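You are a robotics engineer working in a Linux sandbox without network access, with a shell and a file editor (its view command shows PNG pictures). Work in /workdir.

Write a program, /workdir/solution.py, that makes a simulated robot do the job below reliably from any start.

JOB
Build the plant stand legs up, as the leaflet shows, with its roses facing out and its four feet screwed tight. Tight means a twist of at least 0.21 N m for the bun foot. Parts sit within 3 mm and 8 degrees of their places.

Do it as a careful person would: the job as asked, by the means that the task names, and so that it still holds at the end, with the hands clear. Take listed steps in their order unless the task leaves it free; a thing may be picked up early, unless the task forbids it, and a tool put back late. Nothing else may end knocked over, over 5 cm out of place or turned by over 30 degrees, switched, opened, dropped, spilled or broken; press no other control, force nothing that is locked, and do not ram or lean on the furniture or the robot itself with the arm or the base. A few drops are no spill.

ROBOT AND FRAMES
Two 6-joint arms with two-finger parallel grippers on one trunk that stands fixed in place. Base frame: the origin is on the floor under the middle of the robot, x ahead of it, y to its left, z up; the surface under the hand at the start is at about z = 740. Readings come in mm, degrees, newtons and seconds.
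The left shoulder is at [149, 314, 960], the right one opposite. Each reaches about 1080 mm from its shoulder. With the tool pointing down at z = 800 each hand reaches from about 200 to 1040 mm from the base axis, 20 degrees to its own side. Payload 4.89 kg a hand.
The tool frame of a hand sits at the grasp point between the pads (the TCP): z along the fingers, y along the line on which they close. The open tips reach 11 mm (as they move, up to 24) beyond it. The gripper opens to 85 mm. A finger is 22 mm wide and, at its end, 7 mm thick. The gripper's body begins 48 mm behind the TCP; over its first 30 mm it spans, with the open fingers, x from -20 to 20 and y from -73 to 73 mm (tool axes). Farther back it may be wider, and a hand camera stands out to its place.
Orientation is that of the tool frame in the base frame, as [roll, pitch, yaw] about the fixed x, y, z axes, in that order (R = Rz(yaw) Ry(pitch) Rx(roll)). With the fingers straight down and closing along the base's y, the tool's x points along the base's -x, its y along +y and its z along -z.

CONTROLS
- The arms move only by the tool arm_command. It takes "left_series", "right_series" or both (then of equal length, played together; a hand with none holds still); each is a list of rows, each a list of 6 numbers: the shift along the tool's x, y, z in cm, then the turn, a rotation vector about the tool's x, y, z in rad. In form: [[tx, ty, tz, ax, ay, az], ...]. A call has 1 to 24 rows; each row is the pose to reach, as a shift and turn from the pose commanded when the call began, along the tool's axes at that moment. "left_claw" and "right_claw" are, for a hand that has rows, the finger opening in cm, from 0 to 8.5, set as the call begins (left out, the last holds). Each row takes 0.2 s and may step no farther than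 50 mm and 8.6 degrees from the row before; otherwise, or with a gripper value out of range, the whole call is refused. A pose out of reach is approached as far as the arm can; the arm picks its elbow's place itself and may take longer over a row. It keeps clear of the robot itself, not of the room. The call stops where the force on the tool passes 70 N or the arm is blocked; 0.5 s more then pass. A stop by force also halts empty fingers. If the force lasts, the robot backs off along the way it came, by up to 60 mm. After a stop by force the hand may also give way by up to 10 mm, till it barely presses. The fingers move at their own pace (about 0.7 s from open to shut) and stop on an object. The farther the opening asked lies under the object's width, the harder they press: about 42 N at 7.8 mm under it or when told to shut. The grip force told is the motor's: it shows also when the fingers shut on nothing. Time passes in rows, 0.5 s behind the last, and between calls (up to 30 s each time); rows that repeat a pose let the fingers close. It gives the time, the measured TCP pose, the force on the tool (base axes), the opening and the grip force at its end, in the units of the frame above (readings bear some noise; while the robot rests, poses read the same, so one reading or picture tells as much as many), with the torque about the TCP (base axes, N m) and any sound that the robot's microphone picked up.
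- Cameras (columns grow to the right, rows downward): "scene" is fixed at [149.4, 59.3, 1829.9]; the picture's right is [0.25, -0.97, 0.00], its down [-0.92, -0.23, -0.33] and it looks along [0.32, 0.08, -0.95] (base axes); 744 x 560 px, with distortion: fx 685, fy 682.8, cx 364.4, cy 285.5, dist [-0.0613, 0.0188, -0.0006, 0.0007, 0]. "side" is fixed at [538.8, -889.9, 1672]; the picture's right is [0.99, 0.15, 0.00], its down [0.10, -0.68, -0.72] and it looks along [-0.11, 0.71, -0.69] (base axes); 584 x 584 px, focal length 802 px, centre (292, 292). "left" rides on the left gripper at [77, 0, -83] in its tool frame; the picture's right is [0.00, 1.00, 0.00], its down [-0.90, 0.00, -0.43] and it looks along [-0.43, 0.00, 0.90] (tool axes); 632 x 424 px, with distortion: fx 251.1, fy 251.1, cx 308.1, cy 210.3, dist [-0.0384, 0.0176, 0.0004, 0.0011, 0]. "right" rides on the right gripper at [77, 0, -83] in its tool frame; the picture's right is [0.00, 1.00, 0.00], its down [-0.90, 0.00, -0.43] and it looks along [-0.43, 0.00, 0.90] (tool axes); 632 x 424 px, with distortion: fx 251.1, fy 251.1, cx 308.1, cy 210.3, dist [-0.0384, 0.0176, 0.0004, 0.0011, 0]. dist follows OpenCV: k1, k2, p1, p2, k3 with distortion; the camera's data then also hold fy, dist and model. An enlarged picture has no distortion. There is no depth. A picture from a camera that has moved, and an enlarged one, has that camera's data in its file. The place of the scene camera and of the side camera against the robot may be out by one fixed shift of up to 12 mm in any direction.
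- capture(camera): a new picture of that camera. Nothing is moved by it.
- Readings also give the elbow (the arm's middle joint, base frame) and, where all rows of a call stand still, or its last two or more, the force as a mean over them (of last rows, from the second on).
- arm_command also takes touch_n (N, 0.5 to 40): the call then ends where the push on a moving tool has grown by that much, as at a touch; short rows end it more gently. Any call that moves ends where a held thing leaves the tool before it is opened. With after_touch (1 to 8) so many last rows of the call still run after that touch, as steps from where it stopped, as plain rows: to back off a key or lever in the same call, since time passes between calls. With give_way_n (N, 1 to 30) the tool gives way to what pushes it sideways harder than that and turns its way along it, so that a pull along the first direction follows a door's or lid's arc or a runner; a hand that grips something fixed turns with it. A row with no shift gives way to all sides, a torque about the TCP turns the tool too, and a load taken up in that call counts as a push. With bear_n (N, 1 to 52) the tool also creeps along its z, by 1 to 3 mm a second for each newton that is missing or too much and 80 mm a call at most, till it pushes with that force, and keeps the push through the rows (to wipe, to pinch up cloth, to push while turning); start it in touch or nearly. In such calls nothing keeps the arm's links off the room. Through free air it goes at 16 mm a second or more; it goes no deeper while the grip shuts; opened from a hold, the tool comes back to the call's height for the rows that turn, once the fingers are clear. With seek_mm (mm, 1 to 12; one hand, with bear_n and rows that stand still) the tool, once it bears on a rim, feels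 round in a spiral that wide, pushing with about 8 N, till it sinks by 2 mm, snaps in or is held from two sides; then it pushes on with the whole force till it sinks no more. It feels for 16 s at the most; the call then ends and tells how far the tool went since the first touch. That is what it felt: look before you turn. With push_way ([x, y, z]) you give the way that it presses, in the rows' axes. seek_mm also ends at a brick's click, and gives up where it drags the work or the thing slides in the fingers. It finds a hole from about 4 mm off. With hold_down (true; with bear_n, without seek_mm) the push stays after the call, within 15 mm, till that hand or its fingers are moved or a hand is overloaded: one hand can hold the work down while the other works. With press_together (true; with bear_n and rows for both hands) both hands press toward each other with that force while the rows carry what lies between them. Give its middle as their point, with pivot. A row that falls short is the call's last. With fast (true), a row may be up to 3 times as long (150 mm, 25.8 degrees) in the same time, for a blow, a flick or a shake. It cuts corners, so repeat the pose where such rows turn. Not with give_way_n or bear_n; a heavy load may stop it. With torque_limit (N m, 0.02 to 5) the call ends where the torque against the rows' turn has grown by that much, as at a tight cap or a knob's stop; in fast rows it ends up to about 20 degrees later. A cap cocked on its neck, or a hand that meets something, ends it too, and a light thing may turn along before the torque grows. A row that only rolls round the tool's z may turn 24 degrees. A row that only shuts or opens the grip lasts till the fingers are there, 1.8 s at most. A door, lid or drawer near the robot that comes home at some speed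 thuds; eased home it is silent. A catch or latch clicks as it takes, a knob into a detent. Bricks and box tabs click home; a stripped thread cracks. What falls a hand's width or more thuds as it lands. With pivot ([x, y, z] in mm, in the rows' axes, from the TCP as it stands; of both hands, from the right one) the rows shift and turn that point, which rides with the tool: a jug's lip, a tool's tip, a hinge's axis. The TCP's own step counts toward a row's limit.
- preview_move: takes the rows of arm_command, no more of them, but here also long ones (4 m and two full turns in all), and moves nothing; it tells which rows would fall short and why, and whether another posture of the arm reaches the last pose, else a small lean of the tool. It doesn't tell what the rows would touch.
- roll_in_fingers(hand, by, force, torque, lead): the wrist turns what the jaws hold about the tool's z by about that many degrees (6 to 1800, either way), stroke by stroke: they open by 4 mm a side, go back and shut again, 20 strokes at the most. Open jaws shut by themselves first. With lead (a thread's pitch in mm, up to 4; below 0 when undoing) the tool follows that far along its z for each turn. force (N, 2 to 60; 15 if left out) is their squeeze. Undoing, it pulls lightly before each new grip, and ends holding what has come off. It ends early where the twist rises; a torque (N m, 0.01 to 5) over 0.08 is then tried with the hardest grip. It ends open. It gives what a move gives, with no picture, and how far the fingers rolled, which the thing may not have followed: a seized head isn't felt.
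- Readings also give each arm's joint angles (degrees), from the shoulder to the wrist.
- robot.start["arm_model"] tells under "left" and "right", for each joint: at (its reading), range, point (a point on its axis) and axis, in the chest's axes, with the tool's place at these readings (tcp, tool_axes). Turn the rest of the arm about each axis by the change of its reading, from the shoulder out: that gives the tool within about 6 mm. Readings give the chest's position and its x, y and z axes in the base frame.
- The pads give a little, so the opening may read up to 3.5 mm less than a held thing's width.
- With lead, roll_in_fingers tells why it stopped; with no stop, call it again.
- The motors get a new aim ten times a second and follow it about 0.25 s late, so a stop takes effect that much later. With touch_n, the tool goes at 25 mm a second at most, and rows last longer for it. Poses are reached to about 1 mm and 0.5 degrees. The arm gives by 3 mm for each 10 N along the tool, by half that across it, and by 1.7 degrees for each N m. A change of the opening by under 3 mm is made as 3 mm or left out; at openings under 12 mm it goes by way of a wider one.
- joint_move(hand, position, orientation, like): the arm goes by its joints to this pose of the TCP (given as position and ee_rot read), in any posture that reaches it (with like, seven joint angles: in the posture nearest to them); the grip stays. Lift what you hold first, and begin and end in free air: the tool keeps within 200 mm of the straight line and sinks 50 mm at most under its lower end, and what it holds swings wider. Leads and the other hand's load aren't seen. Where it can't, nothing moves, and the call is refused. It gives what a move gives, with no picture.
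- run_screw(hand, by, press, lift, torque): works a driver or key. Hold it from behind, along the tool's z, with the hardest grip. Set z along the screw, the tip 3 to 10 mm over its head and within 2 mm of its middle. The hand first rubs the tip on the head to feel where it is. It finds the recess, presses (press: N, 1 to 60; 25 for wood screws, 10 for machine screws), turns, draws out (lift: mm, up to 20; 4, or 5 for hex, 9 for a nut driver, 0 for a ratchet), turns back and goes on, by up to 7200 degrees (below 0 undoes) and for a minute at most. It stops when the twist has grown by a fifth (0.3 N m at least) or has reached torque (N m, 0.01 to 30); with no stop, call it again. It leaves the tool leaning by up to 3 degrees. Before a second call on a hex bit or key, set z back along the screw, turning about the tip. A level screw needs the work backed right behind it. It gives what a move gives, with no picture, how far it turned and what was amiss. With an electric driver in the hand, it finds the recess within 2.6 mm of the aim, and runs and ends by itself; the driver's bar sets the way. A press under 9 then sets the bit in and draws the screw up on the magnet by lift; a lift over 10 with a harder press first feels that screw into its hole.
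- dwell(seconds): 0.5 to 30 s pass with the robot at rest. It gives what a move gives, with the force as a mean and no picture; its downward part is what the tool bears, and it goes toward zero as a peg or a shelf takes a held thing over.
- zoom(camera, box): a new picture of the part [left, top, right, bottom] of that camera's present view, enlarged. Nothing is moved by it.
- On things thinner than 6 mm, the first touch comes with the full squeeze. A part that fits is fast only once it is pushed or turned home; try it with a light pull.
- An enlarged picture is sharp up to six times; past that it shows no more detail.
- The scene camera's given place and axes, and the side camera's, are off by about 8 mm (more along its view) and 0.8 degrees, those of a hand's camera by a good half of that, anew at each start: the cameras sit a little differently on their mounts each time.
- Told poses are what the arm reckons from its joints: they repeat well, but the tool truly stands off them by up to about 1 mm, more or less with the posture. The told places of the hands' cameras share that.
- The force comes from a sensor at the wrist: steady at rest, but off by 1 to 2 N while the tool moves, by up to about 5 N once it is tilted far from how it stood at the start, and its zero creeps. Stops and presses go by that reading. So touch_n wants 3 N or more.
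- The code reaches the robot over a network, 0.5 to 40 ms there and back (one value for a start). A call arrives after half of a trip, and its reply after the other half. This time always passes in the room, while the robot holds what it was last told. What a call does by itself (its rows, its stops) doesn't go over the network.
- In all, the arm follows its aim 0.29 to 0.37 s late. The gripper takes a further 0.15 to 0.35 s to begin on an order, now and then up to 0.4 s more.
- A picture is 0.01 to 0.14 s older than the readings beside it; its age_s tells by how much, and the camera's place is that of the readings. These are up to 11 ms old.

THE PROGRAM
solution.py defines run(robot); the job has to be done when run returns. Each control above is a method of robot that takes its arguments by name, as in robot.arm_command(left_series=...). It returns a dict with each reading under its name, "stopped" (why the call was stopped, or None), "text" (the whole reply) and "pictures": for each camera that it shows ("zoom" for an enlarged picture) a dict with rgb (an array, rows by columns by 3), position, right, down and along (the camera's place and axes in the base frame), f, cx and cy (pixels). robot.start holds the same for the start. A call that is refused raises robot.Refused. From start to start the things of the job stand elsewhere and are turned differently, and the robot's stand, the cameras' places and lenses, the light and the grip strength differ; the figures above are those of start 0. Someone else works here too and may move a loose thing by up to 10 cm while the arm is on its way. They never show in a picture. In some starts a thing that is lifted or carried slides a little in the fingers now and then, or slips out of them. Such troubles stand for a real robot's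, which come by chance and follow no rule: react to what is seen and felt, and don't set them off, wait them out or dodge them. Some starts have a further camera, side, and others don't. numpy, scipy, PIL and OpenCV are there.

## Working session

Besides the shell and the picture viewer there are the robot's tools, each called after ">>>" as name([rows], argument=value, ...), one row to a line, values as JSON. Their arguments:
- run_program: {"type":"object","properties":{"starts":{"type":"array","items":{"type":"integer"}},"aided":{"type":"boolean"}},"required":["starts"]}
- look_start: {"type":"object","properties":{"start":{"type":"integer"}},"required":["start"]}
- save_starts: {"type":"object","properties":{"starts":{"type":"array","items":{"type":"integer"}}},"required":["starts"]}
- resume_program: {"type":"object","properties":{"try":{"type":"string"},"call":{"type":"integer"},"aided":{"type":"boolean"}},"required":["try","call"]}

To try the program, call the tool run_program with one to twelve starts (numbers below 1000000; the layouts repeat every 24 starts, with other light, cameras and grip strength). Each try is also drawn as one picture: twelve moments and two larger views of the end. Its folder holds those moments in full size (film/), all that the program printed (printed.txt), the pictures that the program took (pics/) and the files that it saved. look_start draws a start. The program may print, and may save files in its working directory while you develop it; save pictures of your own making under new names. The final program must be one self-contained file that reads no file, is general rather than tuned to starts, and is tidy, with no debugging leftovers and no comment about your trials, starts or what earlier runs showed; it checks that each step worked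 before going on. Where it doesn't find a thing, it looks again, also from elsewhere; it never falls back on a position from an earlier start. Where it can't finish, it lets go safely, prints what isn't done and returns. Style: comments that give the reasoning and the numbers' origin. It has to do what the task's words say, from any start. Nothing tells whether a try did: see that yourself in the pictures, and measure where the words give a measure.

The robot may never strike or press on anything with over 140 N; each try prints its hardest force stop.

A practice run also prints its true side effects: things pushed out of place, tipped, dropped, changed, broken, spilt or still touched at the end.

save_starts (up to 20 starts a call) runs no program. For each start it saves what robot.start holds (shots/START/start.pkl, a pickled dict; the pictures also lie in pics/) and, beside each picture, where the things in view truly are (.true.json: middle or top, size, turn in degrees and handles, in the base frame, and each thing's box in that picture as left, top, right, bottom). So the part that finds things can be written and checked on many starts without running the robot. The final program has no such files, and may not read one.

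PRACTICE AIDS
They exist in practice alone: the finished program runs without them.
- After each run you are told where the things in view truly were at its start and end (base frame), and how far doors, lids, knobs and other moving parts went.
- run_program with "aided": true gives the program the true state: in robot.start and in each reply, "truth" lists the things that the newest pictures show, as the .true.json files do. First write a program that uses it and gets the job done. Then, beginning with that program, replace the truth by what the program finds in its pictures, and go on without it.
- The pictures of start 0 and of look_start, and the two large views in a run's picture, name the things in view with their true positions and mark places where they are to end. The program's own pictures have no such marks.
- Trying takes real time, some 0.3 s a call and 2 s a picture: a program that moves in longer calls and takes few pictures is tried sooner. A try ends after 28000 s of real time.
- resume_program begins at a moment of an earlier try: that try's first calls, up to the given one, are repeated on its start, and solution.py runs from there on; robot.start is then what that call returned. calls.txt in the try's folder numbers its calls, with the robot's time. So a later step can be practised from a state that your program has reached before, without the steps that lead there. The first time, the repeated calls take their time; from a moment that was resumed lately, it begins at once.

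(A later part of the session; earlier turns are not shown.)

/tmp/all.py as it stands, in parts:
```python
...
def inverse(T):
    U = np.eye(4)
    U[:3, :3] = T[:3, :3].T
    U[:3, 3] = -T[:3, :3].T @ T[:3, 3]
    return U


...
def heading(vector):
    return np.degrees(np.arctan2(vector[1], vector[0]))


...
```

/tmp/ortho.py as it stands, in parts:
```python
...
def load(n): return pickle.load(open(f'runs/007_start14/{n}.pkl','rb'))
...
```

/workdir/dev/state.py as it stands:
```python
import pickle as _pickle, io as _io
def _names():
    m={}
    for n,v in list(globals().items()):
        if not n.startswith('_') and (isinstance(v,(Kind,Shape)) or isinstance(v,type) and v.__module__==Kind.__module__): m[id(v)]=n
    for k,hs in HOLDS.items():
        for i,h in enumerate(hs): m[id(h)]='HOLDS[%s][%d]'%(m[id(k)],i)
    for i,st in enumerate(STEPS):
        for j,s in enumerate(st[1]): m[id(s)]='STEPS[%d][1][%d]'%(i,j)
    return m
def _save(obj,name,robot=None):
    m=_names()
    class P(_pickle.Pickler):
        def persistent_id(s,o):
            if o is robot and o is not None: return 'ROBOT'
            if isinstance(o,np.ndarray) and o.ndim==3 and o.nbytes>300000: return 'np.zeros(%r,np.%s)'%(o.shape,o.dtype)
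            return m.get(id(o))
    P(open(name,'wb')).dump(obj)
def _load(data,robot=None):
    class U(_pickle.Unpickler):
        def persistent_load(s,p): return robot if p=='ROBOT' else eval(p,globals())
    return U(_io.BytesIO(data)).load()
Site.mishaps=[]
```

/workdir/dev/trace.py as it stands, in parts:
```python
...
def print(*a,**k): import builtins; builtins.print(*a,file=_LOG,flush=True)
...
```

View /workdir/pics/m.png

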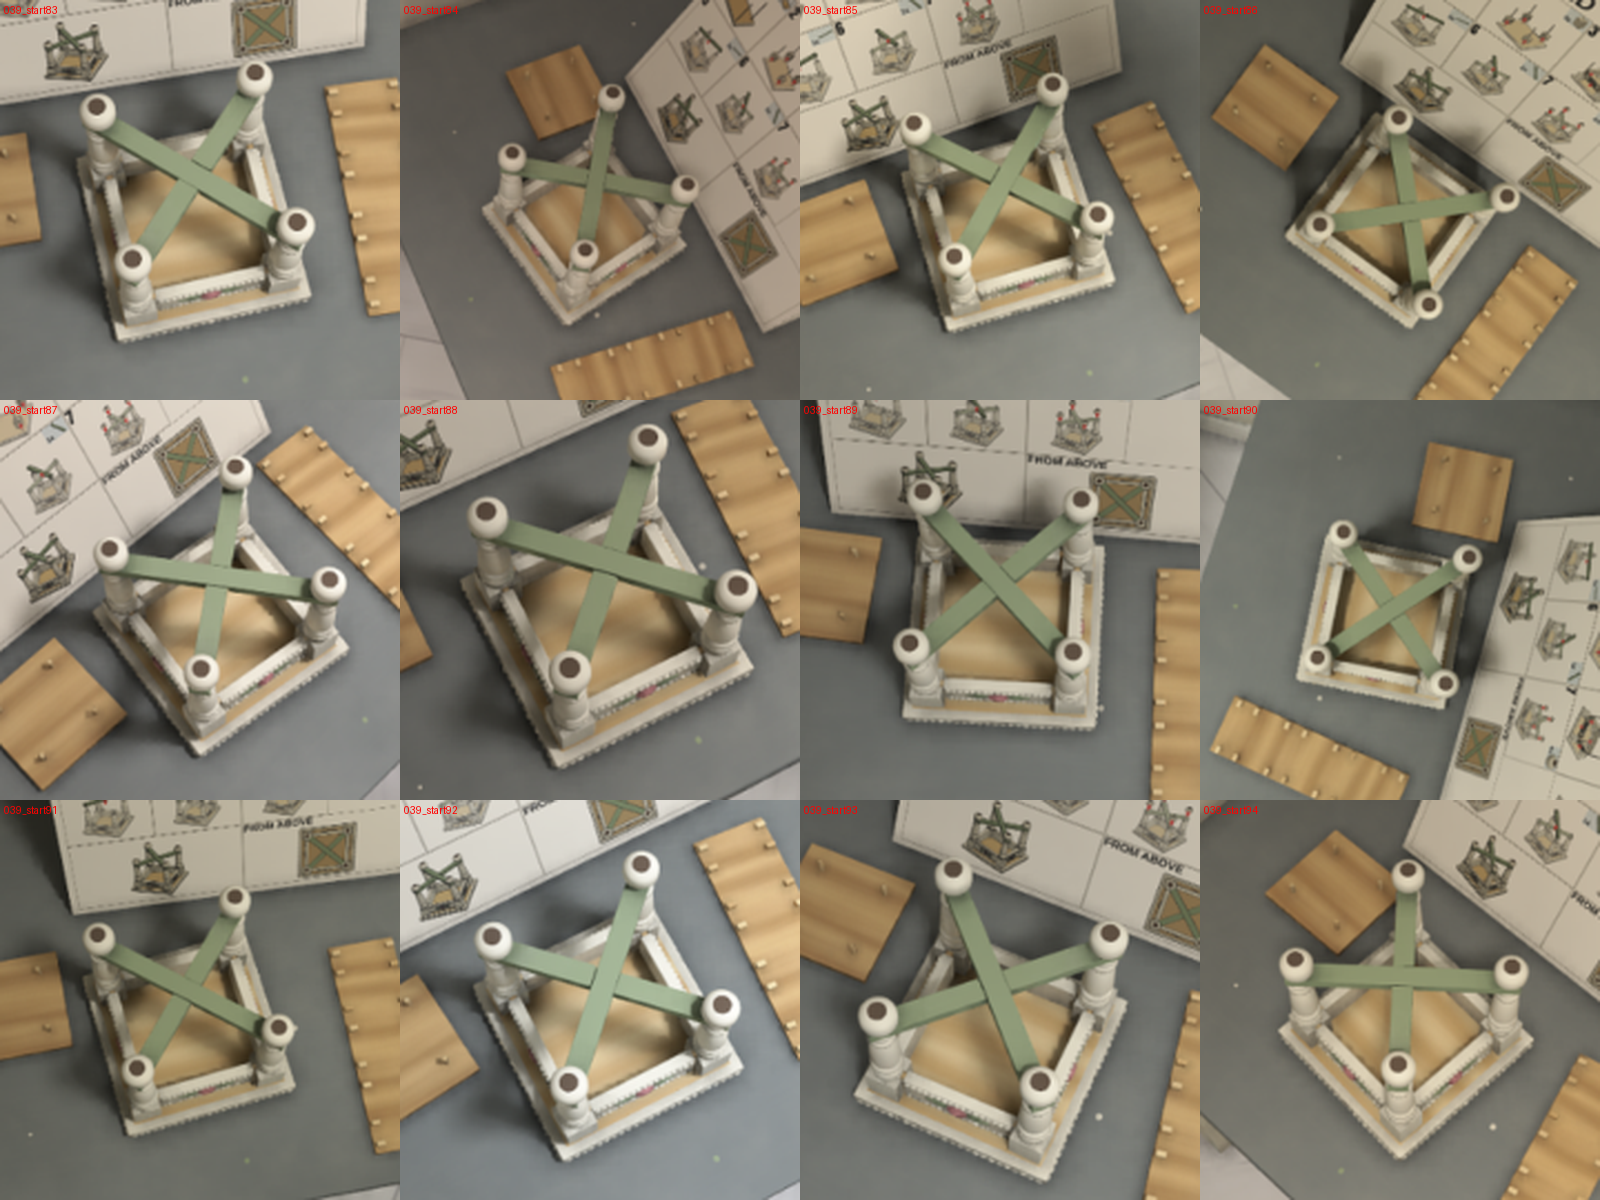

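```bash
cd /workdir && head -30 dev/dry2.py; echo ------; head -12 dev/dry.py; echo -----; cat src/60_bench.py
```

```text
"""dry2.py [layouts]  the real move sequence on a perfect, blind robot"""
import sys; sys.path.insert(0,'/workdir/dev'); sys.path.insert(0,'/tmp')
import dry
G=dry.source.__globals__; globals().update({k:v for k,v in G.items() if not k.startswith('__')}); site_for=dry.site_for
class Sim(Builder):
    def __init__(s,n):
        s.rig,s.site=site_for(n); rig=s.rig; s.out=[]; s.rows=0; s.off=0; s.least=99
        if hasattr(rig,'loads'): s.site.loads=rig.loads
        eye,arms=rig.lenses['scene'].eye,rig.arms
        s.rests={h:rest_poses(arms[h],arms[other_hand(h)],s.site.bench,eye) for h in HANDS}
        s.parked={h:False for h in HANDS}
        def setq(h,T):
            q=arms[h].solve(T)
            if q is None: s.out.append('UNREACH'); return
            rig.reading[h+'_position']=T[:3,3].copy(); rig.reading[h+'_ee_rot']=Rotation.from_matrix(T[:3,:3]).as_euler('xyz',degrees=True); rig.reading[h+'_joint angles']=np.insert(q,2,0); rig.aim[h]=T
        def play(h,poses,opening=None,**k):
            for T in poses:
                setq(h,T); s.rows+=1; s.least=min(s.least,ball_gap(rig.balls(h)[None],rig.balls(other_hand(h)))[0])
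                if h in s.site.loads:
                    p=apply(inverse(s.site.bench),T[:3,3]); s.off+=p[0]<20
                if h in s.site.loads: s.site.loads[h].part.pose=T@s.site.loads[h].seated
            if opening is not None: rig.reading[h+'_opening']=s.site.loads[h].hold.width if h in s.site.loads else opening
        rig.play=play
        for h in HANDS: setq(h,s.rests[h][0][0]); s.parked[h]=True
        s.least=99
    def pick(s,part,grip):
        hand,hold=grip.hand,grip.hold
        s.travel(hand,grip.way()[-1],hold.opening,grip.out[-1][2]); s.go(hand,grip.way()[::-1])
        s.site.loads[hand]=Load(part,hold,inverse(hold.tool)); s.rig.reading[hand+'_opening']=hold.width; s.go(hand,grip.way()); return True
    def sight_held(s,*a,**k): return True
------
"""dry.py [layouts]  plans the whole job offline"""
import sys; sys.path.insert(0,'/workdir/dev'); sys.path.insert(0,'/tmp')
from lib import *
def site_for(s):
    f=f'/workdir/sites/{s}.pkl'
    if not os.path.exists(f):
        runs=[d for p in ('022','021','016') for d in glob.glob(f'/workdir/runs/{p}_start{s}')]
        if runs: b=state(runs[0].split('/')[-1]+'/'); rig,site=b.rig,b.site
        else:
            rig,v,m=load_mosaic(s); b=find_bench(v); st=find_top(m,b)
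            tr=[t for t in truth(s) if t['name']=='stand top'][0]
            y=heading(st.pose[:3,0]); y+=wrap(tr['yaw']-y,90)
-----


# ---------------------------------------------------------------- the bench
# Its frame lies at the top's front left corner, x toward the back wall; the top stretches along -y.

TABLE_HEIGHT, BENCH_DEPTH = 740.0, 600.0
KIT_WIDTH = 1000.0      # the stretch of the bench, from its left end, on which parts are looked for
BACK_ROW = 375.0        # leaflets stand behind this line
BENCH = Shape(boxes=[box(0, BENCH_DEPTH, -1600, 0, -30, 0)], step=12, bevel=1.0)
# The left wall stands 3 to 6 mm off the top.
WALLS = Shape(hidden=[box(BENCH_DEPTH, 900, -2500, 300, -800, 1500), box(-1500, 900, 2, 300, -800, 1500)])
# Until the things on the bench are known, all of it counts as filled to the rods' or a leaflet's height.
UNKNOWN = Shape(hidden=[box(0, BENCH_DEPTH, -1600, 0, 0, ROD_TIP), box(BACK_ROW, BENCH_DEPTH, -1600, 0, 0, 265)])
BEYOND = Shape(hidden=[box(0, BENCH_DEPTH, -1600, -KIT_WIDTH, 0, 120), box(BACK_ROW, BENCH_DEPTH, -1600, -KIT_WIDTH, 0, 265)])


def grid(xs, ys, z=0.0):
    return np.stack(np.broadcast_arrays(xs[:, None], ys[None, :], z), -1)


def kit_area(bench, step=25.0, z=0.0):
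    return apply(bench, grid(np.arange(0, BENCH_DEPTH + 1, step), np.arange(-KIT_WIDTH, 1, step), z).reshape(-1, 3))


def ramp(values, low, high):
    return np.clip((values - low) / (high - low), 0, 1)


def tones(rgb):
    """Shade, warmth and greenness as logarithms, in which a change of the light is a mere offset."""
    return np.log(rgb + 8) @ np.array([[1 / 3, 1, -0.5], [1 / 3, 0, 1], [1 / 3, -1, -0.5]], np.float32)


def behind(eye, points, balls):
    """Which points a set of balls hides from the eye; there may be several sets."""
    offset = (balls[..., :3] - eye).astype(np.float32)
    along = offset @ unit(points - eye).astype(np.float32).T
    return np.any(along ** 2 > np.sum(offset ** 2, -1, keepdims=True) - balls[..., 3:] ** 2, -2)


def find_bench(view):
    """Where the top's own colour ends along three sides, with brighter, warmer walls at the left and behind."""
    rows, columns = view.rgb.shape[:2]
    middle = tones(view.rgb[rows // 4:-rows // 4, columns // 4:-columns // 4]).reshape(-1, 3)
    middle = middle[middle[:, 0] < np.median(middle[:, 0])]
    top = np.median(middle[middle[:, 1] < np.median(middle[:, 1])], 0)

    def search(frames, xs, ys, strictness):
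        step = xs[1] - xs[0]
        depth, length, best = round(BENCH_DEPTH / step), int(900 / step), []
        for frame in frames:
            points = apply(frame, grid(xs, ys))
            tone, seen = tones(view.colours(points)) - top, view.clear(points)
            like_top = cv2.blur(np.float32(norm(tone * [1.2, 12, 12]) < 1), (3, 3)) * seen
            along_x, along_y = (np.roll(tone, -1, k) - np.roll(tone, 1, k) for k in (0, 1))
            end = np.clip(along_y @ [2.5, 4, 0] - 0.15, 0, 1) * np.roll(like_top, 2, 1)
            back = np.clip(along_x @ [2.5, 4, 0] - 0.15, 0, 1) * np.roll(like_top, 2, 0)
            front = np.clip(5 * np.abs(along_x[..., 0]) - 0.3, 0, 1) * np.roll(like_top, -2, 0)
            # The leaflet's edges are long bright steps too, but more of the top lies beyond them.
            beyond = strictness * cv2.blur(like_top, (5, 5))
            end, back = end - np.roll(beyond, -6, 1), back - np.roll(beyond, -6, 0)
            end, back, front = np.cumsum(end * seen, 0), np.cumsum(back * seen, 1), np.cumsum(front * seen, 1)
            back, front = (sums[:, length:] - sums[:, :-length] for sums in (back, front))
            merit = (end[depth:] - end[:-depth])[:, length:] + back[depth:] + 0.7 * front[:-depth]
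            i, j = np.unravel_index(merit.argmax(), merit.shape)
            best.append((merit[i, j], frame @ shift(xs[i], ys[j + length])))
        return max(best, key=lambda b: b[0])[1]

    rough = search([shift(z=TABLE_HEIGHT) @ turn("z", a) for a in range(-70, 71, 2)],
                   np.arange(-100, 1500, 10.0), np.arange(-900, 1300, 10.0), 1.5)
    return search([rough @ turn("z", a) for a in np.arange(-2, 2.1, 0.25)],
                  np.arange(-30, 630, 3.0), np.arange(-930, 30, 3.0), 0.0)


def rest_poses(arm, other, bench, eye):
    """Tool poses and joint angles for an idle arm, best first: out of the scene camera's and the other arm's way."""
    def reachable(which, points):
        poses = [hand_pose(p, heading(which.shoulder - p)) for p in points]
        return [(T, q) for T in poses for q in [which.solve(T)] if q is not None]

    base = shift(*arm.shoulder[:2])
    found = reachable(arm, [apply(base @ turn("z", bearing), [radius, 0, z]) for bearing, radius, z in
                            itertools.product(range(-120, 121, 15), (260, 330, 420, 520), (1000, 1070, 1150, 1280))])
    balls = arm.place([q for _, q in found])[1]
    hidden = behind(eye, np.vstack([kit_area(bench, 50), kit_area(bench, 100, 100)]), balls).mean(1)
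    work = kit_area(bench, 130, 150)
    work = reachable(other, work[apply(inverse(bench), work)[:, 0] < BACK_ROW + 30])
    crowding = np.zeros(len(found))
    for _, q in work:
        crowding += ramp(-ball_gap(balls[:, 6::2], other.place(q)[1][0, 6::2]), -110, -40) / len(work)
    toward = norm(np.array([T[:2, 3] for T, _ in found]) - apply(bench, [200, -450, 0])[:2])
    return [found[k] for k in np.argsort(3000 * hidden + 600 * crowding + 0.1 * toward)]
```

```bash
cd /workdir && cat src/75_plan.py
```

```text
# ---------------------------------------------------------------- choosing how to grip

HOVER = 60.0        # the hand stops this far over a grip; it clears the pegs and every part's top
SIGHT = 45.0        # with a part this far over a rod, the hand's camera sees the tip past it
SPARE = 16.0        # the fingers open this much wider than the part
LEAST_GAP = -2.0    # as a last resort the hand may use up this much of the obstacles' margins
NO_ARM = np.array([[0, 0, -1e4, 0]])


def raised(T, height):
    return shift(z=height) @ T


class Hold:
    """A way to grip a part: the tool's pose in the part's frame, the width between the pads, a cost."""

    def __init__(self, tool, width, cost, spare=SPARE):
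        self.tool, self.width, self.cost, self.opening = tool, width, cost, width + spare
        # Fingers that shut farther than this are empty; a block taken by its corners may turn to two thirds of that width.
        self.least = 0.55 * width
        # This gives the full squeeze, yet fingers that lose their part don't close on a rod.
        self.shut = max(self.least - 4, 0)

    def suits(self, kind, pose):
        """The poses, all alike to a part at this one, at which the hand comes from above and takes it near its top."""
        top = apply(pose, kind.shape.hull)[:, 2].max()
        poses = [(pose @ S, pose @ S @ self.tool @ PADS) for S in SAME[kind]]
        return [T for T, pads in poses if pads[2, 2] < -0.225 and abs(pads[2, 1]) < 0.3 and top - pads[2, 3] < HOVER + 5]


def holds(width, frames, rows):
    """Each row gives x and z of the point between the fingertips, the hand's lean, and the cost."""
    return [Hold(frame @ hand_pose((x, 0, z), 0, lean) @ shift(z=-tip_reach(width)), width, cost)
            for x, z, lean, cost in rows for frame in frames]


def both_ways(*rows):
    return [(sign * x, z, sign * lean, cost) for x, z, lean, cost in rows for sign in (1, -1)]


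# Parts are taken deep, so that one that slides is still held; blocks and aprons then slide home on their own.
# A block goes far down its rod, so the hand leans to let the rod pass between palm and camera, or behind the plug.
# An apron is taken off its middle, which puts the nearer rod's tip in the nook under the camera's stalk.
# A rail is taken beside its notch, the camera over one hole. The steep leans serve for far and fallen parts.
HOLDS = {
    BLOCKS: holds(32, turns(90), [(-4, 9, -20, 0), (-4, 22, -20, 5), (-3, 14, 40, 5), (-5, 18, 55, 9), (5, 18, -60, 9), (0, 7, 0, 1),
                                  (-2, 9, 20, 2), (4, 14, -40, 3), (4, 24, -70, 9)] + both_ways((5, 27, 30, 12), (5, 26, 45, 13))),
    APRONS: holds(14, turns(180), [(22, 13, 0, 0), (22, 25, 0, 5), (0, 13, 0, 1), (-22, 13, 0, 2)] + both_ways(
        (-4, 20, 25, 3), (-8, 18, 45, 6), (42, 20, 0, 7), (38, 20, 25, 8), (35, 18, 45, 9), (35, 22, 62, 10))),
    LEGS: holds(27, [LEVEL], [(0, 57, 0, 0)] + both_ways((-6, 62, 20, 2), (-9, 62, 32, 3), (-12, 62, 45, 4), (-9, 66, 75, 9), *(
        (x, z + dz, lean, cost + abs(dz) / 7) for dz in (0, -20, 20) for x, z, lean, cost in
        ((-4, 58, 45, 5), (-6, 52, 60, 6), (-9, 45, 90, 3), (-6, 40, 120, 5), (-4, 34, 135, 6))))),
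    RAILS: holds(20, [LEVEL, RAIL_FLIP], [(28, 2.5, 0, 0), (-28, 2.5, 0, 2)] + both_ways(
        (24, 6.6, 25, 4), (-24, 6.6, 25, 4), (24, 9.8, 45, 8), (-24, 9.8, 45, 8), (55, 2.5, 0, 6), (55, 6.6, 25, 10))),
    FEET: holds(32, [LEVEL], [(0, 3.5, 0, 0)] + both_ways(
        (-2.6, 6, 20, 2), (-3.5, 8.3, 32, 3), (-4.5, 10.3, 45, 4), (-5, 12, 57, 6), (-5, 13, 66, 8), (-9, 13, 90, 4), (-4.5, 16, 135, 6))),
}
# An apron or a rail that lies the wrong way is stood on end, and laid down again with a grip from another side.
# The camera had better be over the part, since it would see it end-on from the other side.
BY_THE_END = [(-85, 9.8, -45, 20), (-85, 6.6, -25, 22), (85, 9.8, 45, 25), (85, 6.6, 25, 27)]
# Taken by one end, the fingers pointing along it, a rail also serves as a rake.
RAKE_HOLDS = holds(20, [LEVEL, RAIL_FLIP], BY_THE_END[:1])
HOLDS[RAILS] += RAKE_HOLDS + holds(20, [LEVEL, RAIL_FLIP], BY_THE_END[1:])
HOLDS[RAILS] += holds(12, [shift(0, 10, 6) @ turn("x", 90)], BY_THE_END + both_ways((28, 2.5, 0, 2)))
HOLDS[APRONS] += holds(39, [shift(0, 6 * side, 19.5) @ turn("x", 90 * side) for side in (1, -1)],
                       [(0, 2.5, 0, 1), (-30, 9.8, -45, 6), (-30, 6.6, -25, 8), (30, 9.8, 45, 11), (30, 6.6, 25, 13)])
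# Heights over its seat at which a part may be let go; an apron is still 12 mm in its slots at the last.
EARLY = dict.fromkeys((BLOCKS, APRONS), np.arange(0, 29, 3.5))


# Where no usual hold fits, the pads may meet a part anywhere between these two points.
SPINES = {BLOCKS: [(0, 0, 12), (0, 0, 29)], APRONS: [(-46, 0, 19.5), (46, 0, 19.5)], LEGS: [(0, 0, 15), (0, 0, 80)],
          RAILS: [(-100, 0, 6), (100, 0, 6)], FEET: [(0, 0, 12), (0, 0, 15)]}


class Grip:
    """One hand at a part that has a given pose.

    The hand comes and goes through the offsets in `out`; it lets go `early` above that pose.
    """

    def __init__(self, hand, hold, pose, out=(HOVER * UP,), early=0.0):
        self.hand, self.hold, self.pose, self.out, self.early = hand, hold, pose, list(out), early
        self.tool, self.cost = pose @ hold.tool, 0.0

    def way(self, stride=22.0):
        """Tool poses from the grip outward."""
        steps = [0 * UP]
        for offset in self.out:
            steps += list(np.linspace(steps[-1], offset, int(np.ceil(norm(offset - steps[-1]) / stride)) + 1)[1:])
        return [shift(*step) @ self.tool for step in steps]


class Stroke(Grip):
    """A rail comes down behind a part and draws it toward a side; the pose is the rail's last.

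    The rail's tip slants away from that side, and may be canted across it.
    """

    def __init__(self, hand, hold, part, bench, side, slant, cant, length):
        frame = shift(*part.middle[:2], bench[2, 3]) @ turn("z", side)
        x, _, z = apply(inverse(frame) @ part.pose, part.shape.hull).T
        behind = np.max(z * np.tan(np.radians(slant)) - x) + 12
        tip = frame @ shift(length - behind, -0.3 * cant, 7) @ turn("x", -cant) @ turn("y", 90 + slant)
        pose = tip @ shift(-RAIL.bounds[1, 0], 0, -RAIL_HEIGHT)
        self.part, self.pull, self.style = part, length * frame[:3, 0], (side, slant, cant, length)
        super().__init__(hand, hold, pose if hold.tool[2, 2] < 0 else pose @ RAIL_FLIP, [-self.pull, (z.max() + 15) * UP - self.pull])


def free_grip(hand, part, numbers, lift):
    """A grip from five numbers between -1 and 1, with a first lift straight up; the fingers always close level."""
    along, side, lean, deep, across = numbers
    a, b = apply(part.pose, SPINES[part.kind])
    # Something long that lies flat has to be taken across; a block may be taken by its corners.
    side = heading(b - a) + 180 * (side < 0) if norm((b - a)[:2]) > 40 else 200 * side
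    tool = hand_pose((a + b + along * (b - a)) / 2, side, 72 * lean)
    width = 2 * round(np.ptp(apply(part.pose, part.shape.hull) @ tool[:3, 1]) / 2)
    # The fingertips reach 4 to 14 mm past that point, on a thin flat part 0 to 10; it stays 5 mm inside the pads' edges.
    tool = tool @ shift(6 * across, 0, 9 + 5 * deep - 4 * (part.kind in LONG) - tip_reach(width))
    cost = abs(across) + 1.5 * (1 - deep) + abs(lean) + 0.02 * norm((b - a)[:2]) * abs(along)
    return Grip(hand, Hold(inverse(part.pose) @ tool, width, cost, 10), part.pose, [lift * UP] if lift else [])


class Planner:
    """Chooses hands and grips for the site as it is now; each check is made once."""

    def __init__(self, rig, site):
        self.rig, self.site = rig, site
        self.known = {}

    def _room(self, hand, without):
        return Room(self.rig.arms[hand], self.site.solids(*without), NO_ARM)

    @staticmethod
    def _gaps(room, grip, enough):
        """The open hand's gap to each obstacle on the way to a grip, and the joint angles there; None if out of reach."""
        Q = []
        for T in grip.way():
            Q.append(room.arm.solve(raised(T, grip.early)))
            if Q[-1] is None:
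                return None, None
        Q, skin = np.array(Q), hand_skin(grip.hold.opening)
        gaps = room.gaps(Q[:1], skin, enough)[0]
        if gaps.min() > -5 and len(Q) > 1:
            gaps = np.minimum(gaps, room.gaps(Q[1:], skin, enough).min(0))
        return gaps, Q

    def _best(self, hand, hold, poses, without, rise, early=0.0):
        """The cheapest of these poses for a hand to grip at, coming straight down from that height, or None."""
        room = self._room(hand, without)
        grips = []
        # With the camera toward the shoulder the wrist is in the middle of its range; try those first.
        for pose in sorted(poses, key=lambda T: (T @ hold.tool)[:3, 0] @ unit(T[:3, 3] - room.arm.shoulder)):
            grip = Grip(hand, hold, pose, [(rise - early) * UP], early)
            tilt = np.degrees(np.arccos(np.clip(-grip.tool[2, 2], -1, 1)))
            gaps, Q = self._gaps(room, grip, 8.0)
            if gaps is not None and gaps.min() > -0.5:
                gaps = np.minimum(gaps, room.gaps(Q[:1], hand_skin(hold.width), 8.0)[0])
            # Fingertips close over the bench, which is the first obstacle, are no fault; the arm needs play for corrections.
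            if gaps is not None and gaps[0] > -0.5 and gaps[1:].min() > 0.5:
                strain = 0.5 * np.sum(8 - gaps[1:]) + 0.3 * max(15 - room.arm.play(Q), 0) + 0.005 * abs(Q[0, 5])
                grip.cost = strain + 0.03 * tilt + 0.1 * early
                grips.append(grip)
                if strain < 1.5 * len(grips):
                    break
        return min(grips, key=lambda g: g.cost, default=None)

    def squeeze_in(self, part, *without):
        """Search all ways of pinching a part for the one with most room; gives that room and the grip."""
        def room_at(grip):
            gaps, Q = self._gaps(room, grip, 12.0)
            if gaps is None:
                # Lead the search toward poses with the wrist nearer to the shoulder.
                return -100 - 0.1 * norm(apply(grip.tool, [0, 0, -room.arm.tool]) - shoulder), 0.0
            # The part itself and the bench only have to be missed, also as the tips swing forward in shutting.
            return min(gaps[2:].min(), 12 + 12 * min(gaps[:2].min() - 2, 0)), room.arm.play(Q)

        def fault(numbers):
            grip = free_grip(hand, part, numbers, lift)
            gap, play = room_at(grip)
            return grip.hold.cost - gap - 0.2 * min(play, 12)

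        best, lift = (-np.inf, None), self.site.lift_needed(part, part.pose)
        for hand in sorted(HANDS, key=lambda h: norm(self.rig.arms[h].shoulder - part.middle)):
            room = Room(self.rig.arms[hand], [part.solid(0.0)] + self.site.solids(part, *without), NO_ARM)
            shoulder = room.arm.shoulder
            if best[0] > 6 or norm(shoulder - part.middle) > room.arm.reach:
                break
            numbers = differential_evolution(fault, [(-1, 1)] * 5, strategy="randtobest1bin", popsize=30, maxiter=40, tol=0,
                                             recombination=0.9, polish=False, seed=int(self.rig.reading["time"])).x
            grip = free_grip(hand, part, numbers, lift)
            # The way out is the freest, for hand and part, of straight up, eight slanting ones and straight back.
            ways = [apply(turn("z", a), [r, 0, max(HOVER, lift + 20)]) for r, a in [(0, 0)] + [(45, a) for a in range(0, 360, 45)]]
            ways = [Grip(hand, grip.hold, part.pose, grip.out + [end]) for end in ways + [lift * UP - 120 * grip.tool[:3, 2]]]
            around, load = self._room(hand, (part, *without)), apply(inverse(grip.hold.tool), part.kind.skin)
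            grip = max(ways, key=lambda g: room_at(g)[0] + min(around.gap_along(g.way(12)[1 + 2 * len(grip.out):], load), 2)
                       + 0.3 * around.gap_along(g.way()[-1:], hand_skin(g.hold.opening), 20.0))
            best = max(best, (room_at(grip)[0], grip), key=lambda b: b[0])
        return best

    def _once(self, key, work):
            self.known[key] = work()

    def on_bench(self, hand, hold, part, pose, *without):
        """A grip on a part that rests at this pose, or None."""
        def work():
            rise = max(HOVER, self.site.lift_needed(part, pose))
            # With an unusual hold the fingertips may meet the bench first; the part then falls the last few millimetres.
            grips = (self._best(hand, hold, hold.suits(part.kind, pose), (part, *without), rise, early)
                     for early in ([0] if hold in HOLDS[part.kind] else [0, 9]))
            grip = next(filter(None, grips), None)
            if grip:
                grip.cost += 5 * part.mishaps.count((hand, hold))
            return grip
        return self._once((hand, hold, part, pose.tobytes(), without), work)

    def on_stand(self, hand, hold, kind, seat):
        """A grip with which a part goes to this seat, or None."""
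        def work():
            pose = self.site.stand.pose @ seat
            poses, rise = [T for T in hold.suits(kind, pose) if T[2, 2] * pose[2, 2] > 0], ROD_TIP + SIGHT - seat_height(kind, seat)
            if kind is FEET and hold.tool[2, 2] > -0.999:
                # A foot is screwed on by the wrist, so the hand has to be on its axis.
                return None
            grips = (self._best(hand, hold, poses, (), rise, early) for early in EARLY.get(kind, [0])[::2])
            grip = min(itertools.islice(filter(None, grips), 2), key=lambda g: g.cost, default=None)
            if grip:
                grip.cost += 5 * self.site.mishaps.count((hand, hold, seat.tobytes()))
            return grip
        return self._once((hand, hold, seat.tobytes()), work)

    def finishes(self, hand, hold, kind, seats):
        grips = [(self.on_stand(hand, hold, kind, seat), seat) for seat in seats]
        return min((g for g in grips if g[0]), key=lambda g: g[0].cost, default=None)

    def direct(self, parts, seats, busy):
        """The cheapest way from the bench straight to a seat: (part, pick, put, seat), or None."""
        best, least = None, np.inf
        for hold, hand in itertools.product(sorted(HOLDS[parts[0].kind], key=lambda h: h.cost), HANDS):
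            cost = hold.cost + 3 * (hand != busy)
            for part in parts:
                pick = cost < least and self.on_bench(hand, hold, part, part.pose)
                put = pick and cost + pick.cost < least and self.finishes(hand, hold, part.kind, seats)
                if put and cost + pick.cost + put[0].cost < least:
                    best, least = (part, pick, *put), cost + pick.cost + put[0].cost
        return best

    def picks(self, part, *without):
        grips = [self.on_bench(hand, hold, part, part.pose, *without) for hold in HOLDS[part.kind] for hand in HANDS]
        return sorted(filter(None, grips), key=lambda g: g.cost + g.hold.cost)

    def resting_places(self, part, tilt):
        """Poses in which a part can be set down on the bare bench, the better places first."""
        round_here = part.kind in (LEGS, FEET) and abs(tilt[2, 2]) > 0.9
        for spot, yaw in itertools.product(self.site.free_spots(part)[:14], [LEVEL] if round_here else turns(30)):
            if self.site.has_room(part, spot @ yaw @ tilt):
                yield spot @ yaw @ tilt

    def set_down(self, part, picks, tilts, useful):
        """A way to a place on the bench at which `useful` gives a cost: (part, pick, put, None), or None.

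        The first of the tilts for which there is a way is taken.
        """
        for tilt in tilts:
            suited, plans = [pick for pick in picks if pick.hold.suits(part.kind, tilt)][:6], []
            for pose in self.resting_places(part, tilt) if suited else ():
                ways = ((pick, self.on_bench(pick.hand, pick.hold, part, pose)) for pick in suited)
                pick, put = next((way for way in ways if way[1]), (None, None))
                cost = pick.hold.cost + pick.cost + put.cost + useful(pose) if put else np.inf
                if cost < np.inf:
                    plans.append((cost, (part, pick, put, None)))
                if len(plans) == 8:
                    break
            if plans:
                return min(plans, key=lambda plan: plan[0])[1]
        return None

    def regrip(self, part, seats):
        """A move after which the part can go straight to a seat; else one that turns it halfway to that."""
        def cheapest(options):
            options = sorted(options, key=lambda option: option[0])
            return lambda pose: next((cost + grip.cost for cost, hand, hold in options
                                      for grip in [self.on_bench(hand, hold, part, pose)] if grip), np.inf)

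        kind, picks = part.kind, self.picks(part)
        if not picks:
            return None
        upright = kind.resting(seats[0])
        options = [(hold.cost, hand, hold) for hold in HOLDS[kind] if hold.suits(kind, upright) for hand in HANDS]
        righting = cheapest(options)
        finishing = cheapest((cost + put[0].cost, hand, hold) for cost, hand, hold in options
                             for put in [self.finishes(hand, hold, kind, seats)] if put)
        if any(pick.hold.suits(kind, upright) for pick in picks):
            return self.set_down(part, picks, [upright, kind.resting(part.pose)], finishing)
        halfway = [tilts[0] for tilts, _ in kind.rests if abs(tilts[0][2, 0]) > 0.9]
        return self.set_down(part, picks, [kind.resting(part.pose)] + halfway, righting)

    def best_stroke(self, part):
        """The stroke that brings a part nearest to a shoulder, and the neighbours in its way; or None."""
        neighbours, hold, rated = self.site.neighbours(part), RAKE_HOLDS[0], []
        skin = np.vstack([hand_skin(hold.width), apply(inverse(hold.tool), RAILS.skin)])
        for hand in HANDS:
            arm, fixed = self.rig.arms[hand], self._room(hand, (part, *neighbours))
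            loose, toward = Room(arm, [t.solid(2.5) for t in neighbours], NO_ARM), arm.shoulder - part.middle
            # A slant of 20 degrees would tip a standing leg over.
            slants = (0, 10) if np.ptp(apply(part.pose, part.shape.hull)[:, 2]) > 60 else (0, 10, 20, 30)
            for style in itertools.product(heading(toward) + np.arange(-60, 61, 6), slants, (0, -12, 12)):
                for length in (45, 75, 110, 150):
                    stroke = Stroke(hand, hold, part, self.site.bench, *style, length)
                    Q = [arm.solve(T) for T in stroke.way(20.0)]
                    if any(q is None for q in Q):
                        break
                    drawn = apply(inverse(stroke.tool) @ shift(*stroke.pull) @ part.pose, part.kind.skin)
                    gaps = [np.minimum(room.gaps(np.array(Q), skin, 10.0).min(0), room.gaps(np.array(Q[:length // 20]), drawn, 10.0).min(0))
                            for room in (fixed, loose)]
                    gap, in_the_way = gaps[0][1:].min(), [t for t, g in zip(neighbours, gaps[1]) if g < 5]
                    if gap < 2:
                        break
                    merit = gap + 0.1 * stroke.pull @ unit(toward) - 0.05 * norm(np.array(style[1:])) - 4 * len(in_the_way)
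                    rated.append((merit, stroke, in_the_way))
        return max(rated, key=lambda r: r[0])[1:] if rated else None

    def rake(self, part, keep_from, depth):
        """A move in which a rail draws a part toward the robot, or one that makes ready for that; or None."""
        def pick_at(rail, pose):
            return min(filter(None, (self.on_bench(stroke.hand, hold, rail, pose) for hold in RAKE_HOLDS)), key=lambda g: g.cost, default=None)

        rails = [rail for rail in self.site.loose(RAILS) if rail is not part]
        stroke, in_the_way = rails and self.best_stroke(part) or (None, ())
        if in_the_way or not stroke:
            return in_the_way and depth and self.fetch(in_the_way[0], (part, *keep_from), depth - 1)
        for rail in rails:
            pick = pick_at(rail, rail.pose)
            if pick:
                return rail, pick, Stroke(pick.hand, pick.hold, part, self.site.bench, *stroke.style), None
        moves = (self.set_down(rail, self.picks(rail), [RAILS.nearest_rest(rail.pose)],
                               lambda pose: getattr(pick_at(rail, pose), "cost", np.inf)) for rail in rails)
        return next(filter(None, moves), None)

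    def fetch(self, part, keep_from=(), depth=2):
        """A move that brings a part out into the open, or that first takes away a neighbour in the way of that."""
        def openness(pose):
            # In the open the plainest hold works, and the part is well away from where it was in the way.
            if any(norm(pose[:3, 3] - other.middle) < 180 for other in (part, *keep_from)):
                return np.inf
            return min((grip.cost for hand in HANDS for grip in [self.on_bench(hand, HOLDS[part.kind][0], part, pose)] if grip), default=20.0)

        def lift_out(picks):
            return self.set_down(part, picks, part.kind.rests_from(part.pose), openness)

        picks, neighbours = self.picks(part), self.site.neighbours(part)
        if picks:
            return lift_out(picks)
        gap, pick = self.squeeze_in(part)
        wider, freer = self.squeeze_in(part, *neighbours) if gap < 6 and depth else (gap, pick)
        for other in neighbours if wider > max(gap + 2, 2) else ():
            in_the_way = self._gaps(Room(self.rig.arms[freer.hand], [other.solid(2.5)], NO_ARM), freer, 12.0)[0][0] < min(wider, 6)
            plan = in_the_way and self.fetch(other, (part, *keep_from), depth - 1)
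            if plan:
                return plan
        return (gap > 2 and not part.mishaps and lift_out([pick]) or self.rake(part, keep_from, depth)
                or gap > LEAST_GAP and lift_out([pick]))

    def fetch_early(self):
        """A move for a part that no usual hold would reach any more past the finished stand, or None."""
        later = copy.copy(self.site)
        later.clutter = self.site.clutter + [(kind.shape, later.stand.pose @ seat, 1.5) for kind, seats, _ in STEPS for seat in seats]
        planner = Planner(self.rig, later)
        cut_off = (part for part in later.loose(*PARTS) if not any(
            planner.on_bench(hand, hold, part, part.pose, *later.neighbours(part)) for hold in HOLDS[part.kind] for hand in HANDS))
        return next(filter(None, map(self.fetch, cut_off)), None)

    def next_move(self, parts, seats, busy):
        def plans():
            yield from map(self.fetch, self.site.astray())
            yield not self.site.built_in() and self.fetch_early()
            # What stands on end doesn't stand safely, so it is laid down first.
            yield from (self.regrip(part, seats) for part in parts if part.kind in LONG and abs(part.pose[2, 0]) > 0.9)
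            yield self.direct(parts, seats, busy)
            yield from (self.regrip(part, seats) for part in parts)
            yield from map(self.fetch, parts)

        if parts[0].kind is RAILS:
            # The rail that lies more nearly the right way up is the one for this step.
            parts = [max(parts, key=lambda rail: rail.pose[2, 2] * seats[0][2, 2])]
        return next(filter(None, plans()), None)


# ---------------------------------------------------------------- the leaflet's steps
# Seats are poses in the top's frame.

def seat_height(kind, seat):
    return apply(seat, kind.shape.hull)[:, 2].min()


def at_corners(z):
    return [turn("z", a) @ shift(-ROD_PITCH, -ROD_PITCH, z) for a in (0, 90, 180, 270)]


RAIL_SEAT = BOARD + BLOCK_HEIGHT + LEG_HEIGHT
# Each step gives the kind of part, the seats that it may take, and how many go on.
STEPS = [
    (BLOCKS, at_corners(BOARD), 4),
    (APRONS, [turn("z", a) @ shift(0, -ROD_PITCH, BOARD) for a in (0, 90, 180, 270)], 4),
    (LEGS, at_corners(BOARD + BLOCK_HEIGHT), 4),
    (RAILS, [turn("z", a) @ shift(z=RAIL_SEAT) for a in (45, 135)], 1),
    (RAILS, [turn("z", a) @ shift(z=RAIL_SEAT) @ RAIL_FLIP for a in (45, 135)], 1),
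    (FEET, at_corners(RAIL_SEAT + RAIL_HEIGHT), 4),
]
```

```bash
cd /workdir && sed -n 12,80p dev/dry.py; sed -n 30,80p dev/dry2.py
```

```text
            y=heading(st.pose[:3,0]); y+=wrap(tr['yaw']-y,90)
            T=shift(*tr['centre'][:2],740)@turn('z',y); rig.mounts['scene']=inverse(m.told)@T@inverse(st.pose)@m.pose; st.pose=T
            b=find_bench(v); b=fit([v],BENCH,b,lying_freedom(3,.3),4,frame=b@shift(300,-400))[0]
            site=Site(b,rig.loads); site.things=[st]; site.doubt=0
            top=site.take_in(m,False); site.clutter=find_clutter(top); site.seen=top.seen
        os.makedirs('/workdir/sites',exist_ok=True)
        pickle.dump(dict(bench=site.bench,seen=site.seen,mounts=rig.mounts,clutter=[(c[0].boxes,c[1],c[2]) for c in site.clutter],things=[(t.kind.name,t.pose,None,t.support) for t in site.things],reading={k:v for k,v in rig.reading.items() if k not in('pictures',)}),open(f,'wb'))
    d=pickle.load(open(f,'rb')); rig=rig_for(s,d['reading']); rig.mounts.update(d['mounts'])
    site=Site(d["bench"],rig.loads); site.doubt=0; site.seen=d['seen']; site.clutter=[(Shape(hidden=b),T,m) for b,T,m in d['clutter']]
    K={k.name:k for k in (TOP,PEGS,RACKS,SHEET)+PARTS}
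    site.things=[Thing(K[n],T,sup) for n,T,_,sup in d['things']]
    return rig,site
def tilt(T): return round(np.degrees(np.arccos(np.clip(-T[2,2],-1,1)))*np.sign(T[2,0]+1e-9))
def dry(rig,site,verbose=False):
    busy='left'; out=[]; t0=time.time(); fails=[]
    for kind,seats,n in STEPS:
        seats=[x for x in seats if not any(t.kind is kind and abs(t.seat[:3,0]@x[:3,0])>.9 and kind is RAILS for t in site.built_in())]
        tries=0
        while n and tries<12:
            tries+=1; t=time.time()
            if not site.loose(kind): out.append('NONE '+kind.name); break
            plan=Planner(rig,site).next_move(site.loose(kind),seats,busy)
            if not plan:
                p=site.loose(kind)[0]; out.append('FAIL %s %s'%(kind.name,apply(inverse(site.bench),p.middle).round()[:2])); fails.append((p,p.pose,[(t,t.pose) for t in site.things]))
                part,seat=p,seats[0]; part.pose=site.stand.pose@seat
            else:
                part,pick,put,seat=plan; busy=pick.hand
                if verbose or part.kind is RAILS and seat is None or seat is None and (pick.hold not in HOLDS[part.kind] or part.kind is not FEET) or pick.cost+pick.hold.cost>9 or time.time()-t>3: out.append("%s%s%s%d(%.0f,%.0f%s)%s"%("T"*(pick.hold not in HOLDS[part.kind])+"*"*(seat is None),part.kind.name.split()[-1][0].upper(),busy[0],tilt(pick.tool),pick.cost,put.cost,'e%d'%put.early if put.early else '', ' %.0fs'%(time.time()-t) if time.time()-t>3 else ''))
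                if isinstance(put,Stroke): out.append('RAKE%s'%np.round(put.style).tolist()); put.part.pose=shift(*put.pull*(1-12/norm(put.pull)))@put.part.pose
                else: part.pose=put.pose
            if seat is not None:
                part.seat=part.place=seat; seats=[x for x in seats if x is not seat]; n-=1
        if n and tries>=12: out.append('LOOP '+kind.name)
    return ' '.join(out)+' T=%.0f'%(time.time()-t0),fails
def one(s):
    rig,site=site_for(s); m={k.name:n for k,n in site.missing().items() if n}
    return f'{s} {m or ""} {dry(rig,site)[0]}'
if __name__=='__main__':
    import multiprocessing as mp
    with mp.Pool(2) as p:
        for l in p.imap(one,[int(a) for a in sys.argv[1:]] or range(24)): print(l,flush=True)
    def sight_held(s,*a,**k): return True
    def sight_stand(s,*a): pass
    def sight_seat(s,hand,kind,seat): return s.site.stand.pose@seat
    def sight_built(s,*a,**k): return True
    def look(s,*a,**k): return None
    def let_go(s,hand):
        l=s.site.loads.pop(hand); l.part.pose=s.rig.pose(hand)@l.seated; s.rig.reading[hand+'_opening']=l.hold.opening
    def start_on(s,hand,pose,mouth,feel): s.move(hand,raised(s.site.loads[hand].tool_for(pose),mouth)); return True
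    def lower(s,hand,pose,early): s.move(hand,raised(s.site.loads[hand].tool_for(pose),early)); s.early.append(early)
    def press_home(s,*a): return True
    def screw(s,hand,pose): s.lower(hand,pose,0); s.let_go(hand)
    def survey(s,*a):
        for h in HANDS: s.park(h)
def one(n):
    t=time.time(); b=Sim(n); b.early=[]; out=b.out; G['print']=lambda *a:out.append(str(a[0]))
    G['Site'].stands_still=lambda *a:True
    pk=Sim.pick; n_p=[0]
    def pick(s,p,g):
        n_p[0]+=1
        if '-v' in sys.argv: out.append('%s%s%d/%.0f'%(p.kind.name.split()[-1][0].upper(),g.hand[0],dry.tilt(g.tool),(g.hold.tool@[0,0,tip_reach(g.hold.width),1])[2]))
        return pk(s,p,g)
    b.pick=lambda p,g:pick(b,p,g)
    b.build()
    left=[f"{c}x{k.name}" for k,_,c in b.steps_left()]
    o=[]; [o.append(x) for x in out if not o or x!=o[-1] or '-v' in sys.argv]
    return f'{n} picks {n_p[0]} rows {b.rows} off {b.off} gap {b.least:.0f} T={time.time()-t:.0f} {"LEFT "+left[0] if left else ""} | '+('; ' if '-v' not in sys.argv else ' ').join(o)[:400]+(' early '+str([int(e) for e in b.early[:8]]) if '-v' in sys.argv else '')
if __name__=='__main__':
    import multiprocessing as mp
    with mp.Pool(2) as p:
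        for l in p.imap(one,[int(a) for a in sys.argv[1:] if a[0]!='-'] or [k for k in range(24) if k not in (9,10,13)]): print(l,flush=True)
```

```bash
cd /workdir && cat > /tmp/lay.py <<'E'
import sys; sys.path.insert(0,'/workdir/dev')
from lib import *
from PIL import ImageDraw
W=Image.new('RGB',(1100,700),'white'); D=ImageDraw.Draw(W)
col={'corner block':'red','leg':'blue','bun foot':'brown','apron':'magenta','cross rail':'green','top':'black','leaflet':'cyan','peg board':'orange','rack':'orange'}
for s in range(24):
    d=pickle.load(open(f'/workdir/sites/{s}.pkl','rb')); B=inverse(d['bench'])
    th={}
    for n,T,_,_ in d['things']:
        p=(B@T)[:3,3]; th.setdefault(n,[]).append(p[:2].round())
        x,y=50-p[1],650-p[0]; D.ellipse([x-3,y-3,x+3,y+3],fill=col[n])
    print(s,'robot',B[:2,3].round(),'yaw %.0f'%heading(B[:3,0]),'top',th['top'][0],'sheet',th['leaflet'][0])
D.rectangle([50,50,1050,650],outline='black'); W.save('/workdir/pics/m.png')
E
python3 /tmp/lay.py
```

```text
0 robot [-196. -594.] yaw 0 top [ 222. -422.] sheet [ 396. -425.]
1 robot [-591. -654.] yaw 45 top [ 216. -425.] sheet [ 403. -429.]
2 robot [-597. -591.] yaw 45 top [ 221. -419.] sheet [ 395. -422.]
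3 robot [-646. -591.] yaw 45 top [ 230. -416.] sheet [ 385. -414.]
4 robot [-494. -651.] yaw -0 top [ 264. -418.] sheet [ 399. -439.]
5 robot [-446. -642.] yaw 0 top [ 254. -400.] sheet [ 379. -413.]
6 robot [-496. -748.] yaw -0 top [ 233. -392.] sheet [ 402. -428.]
7 robot [-546. -644.] yaw 45 top [ 254. -393.] sheet [ 394. -423.]
8 robot [-497. -598.] yaw -0 top [ 195. -420.] sheet [ 381. -416.]
9 robot [-597. -593.] yaw 45 top [ 266. -396.] sheet [ 396. -423.]
10 robot [-544. -694.] yaw 45 top [ 153. -394.] sheet [ 385. -437.]
11 robot [-498. -643.] yaw -0 top [ 236. -418.] sheet [ 394. -425.]
12 robot [-494. -795.] yaw 0 top [ 240. -409.] sheet [ 396. -426.]
13 robot [-596. -592.] yaw 45 top [ 251. -411.] sheet [ 392. -406.]
14 robot [-495. -743.] yaw 0 top [ 268. -409.] sheet [ 395. -442.]
15 robot [-495. -597.] yaw 0 top [ 241. -397.] sheet [ 383. -399.]
16 robot [-496. -692.] yaw 0 top [ 188. -413.] sheet [ 385. -424.]
17 robot [-495. -595.] yaw 0 top [ 270. -410.] sheet [ 395. -419.]
18 robot [-445. -595.] yaw -0 top [ 261. -407.] sheet [ 396. -425.]
19 robot [-497. -597.] yaw -0 top [ 217. -402.] sheet [ 383. -502.]
20 robot [-446. -688.] yaw -0 top [ 227. -402.] sheet [ 397. -422.]
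21 robot [-250. -633.] yaw -0 top [ 223. -394.] sheet [ 392. -413.]
22 robot [-492. -748.] yaw 0 top [ 228. -406.] sheet [ 398. -427.]
23 robot [-397. -790.] yaw 0 top [ 220. -404.] sheet [ 394. -420.]
```

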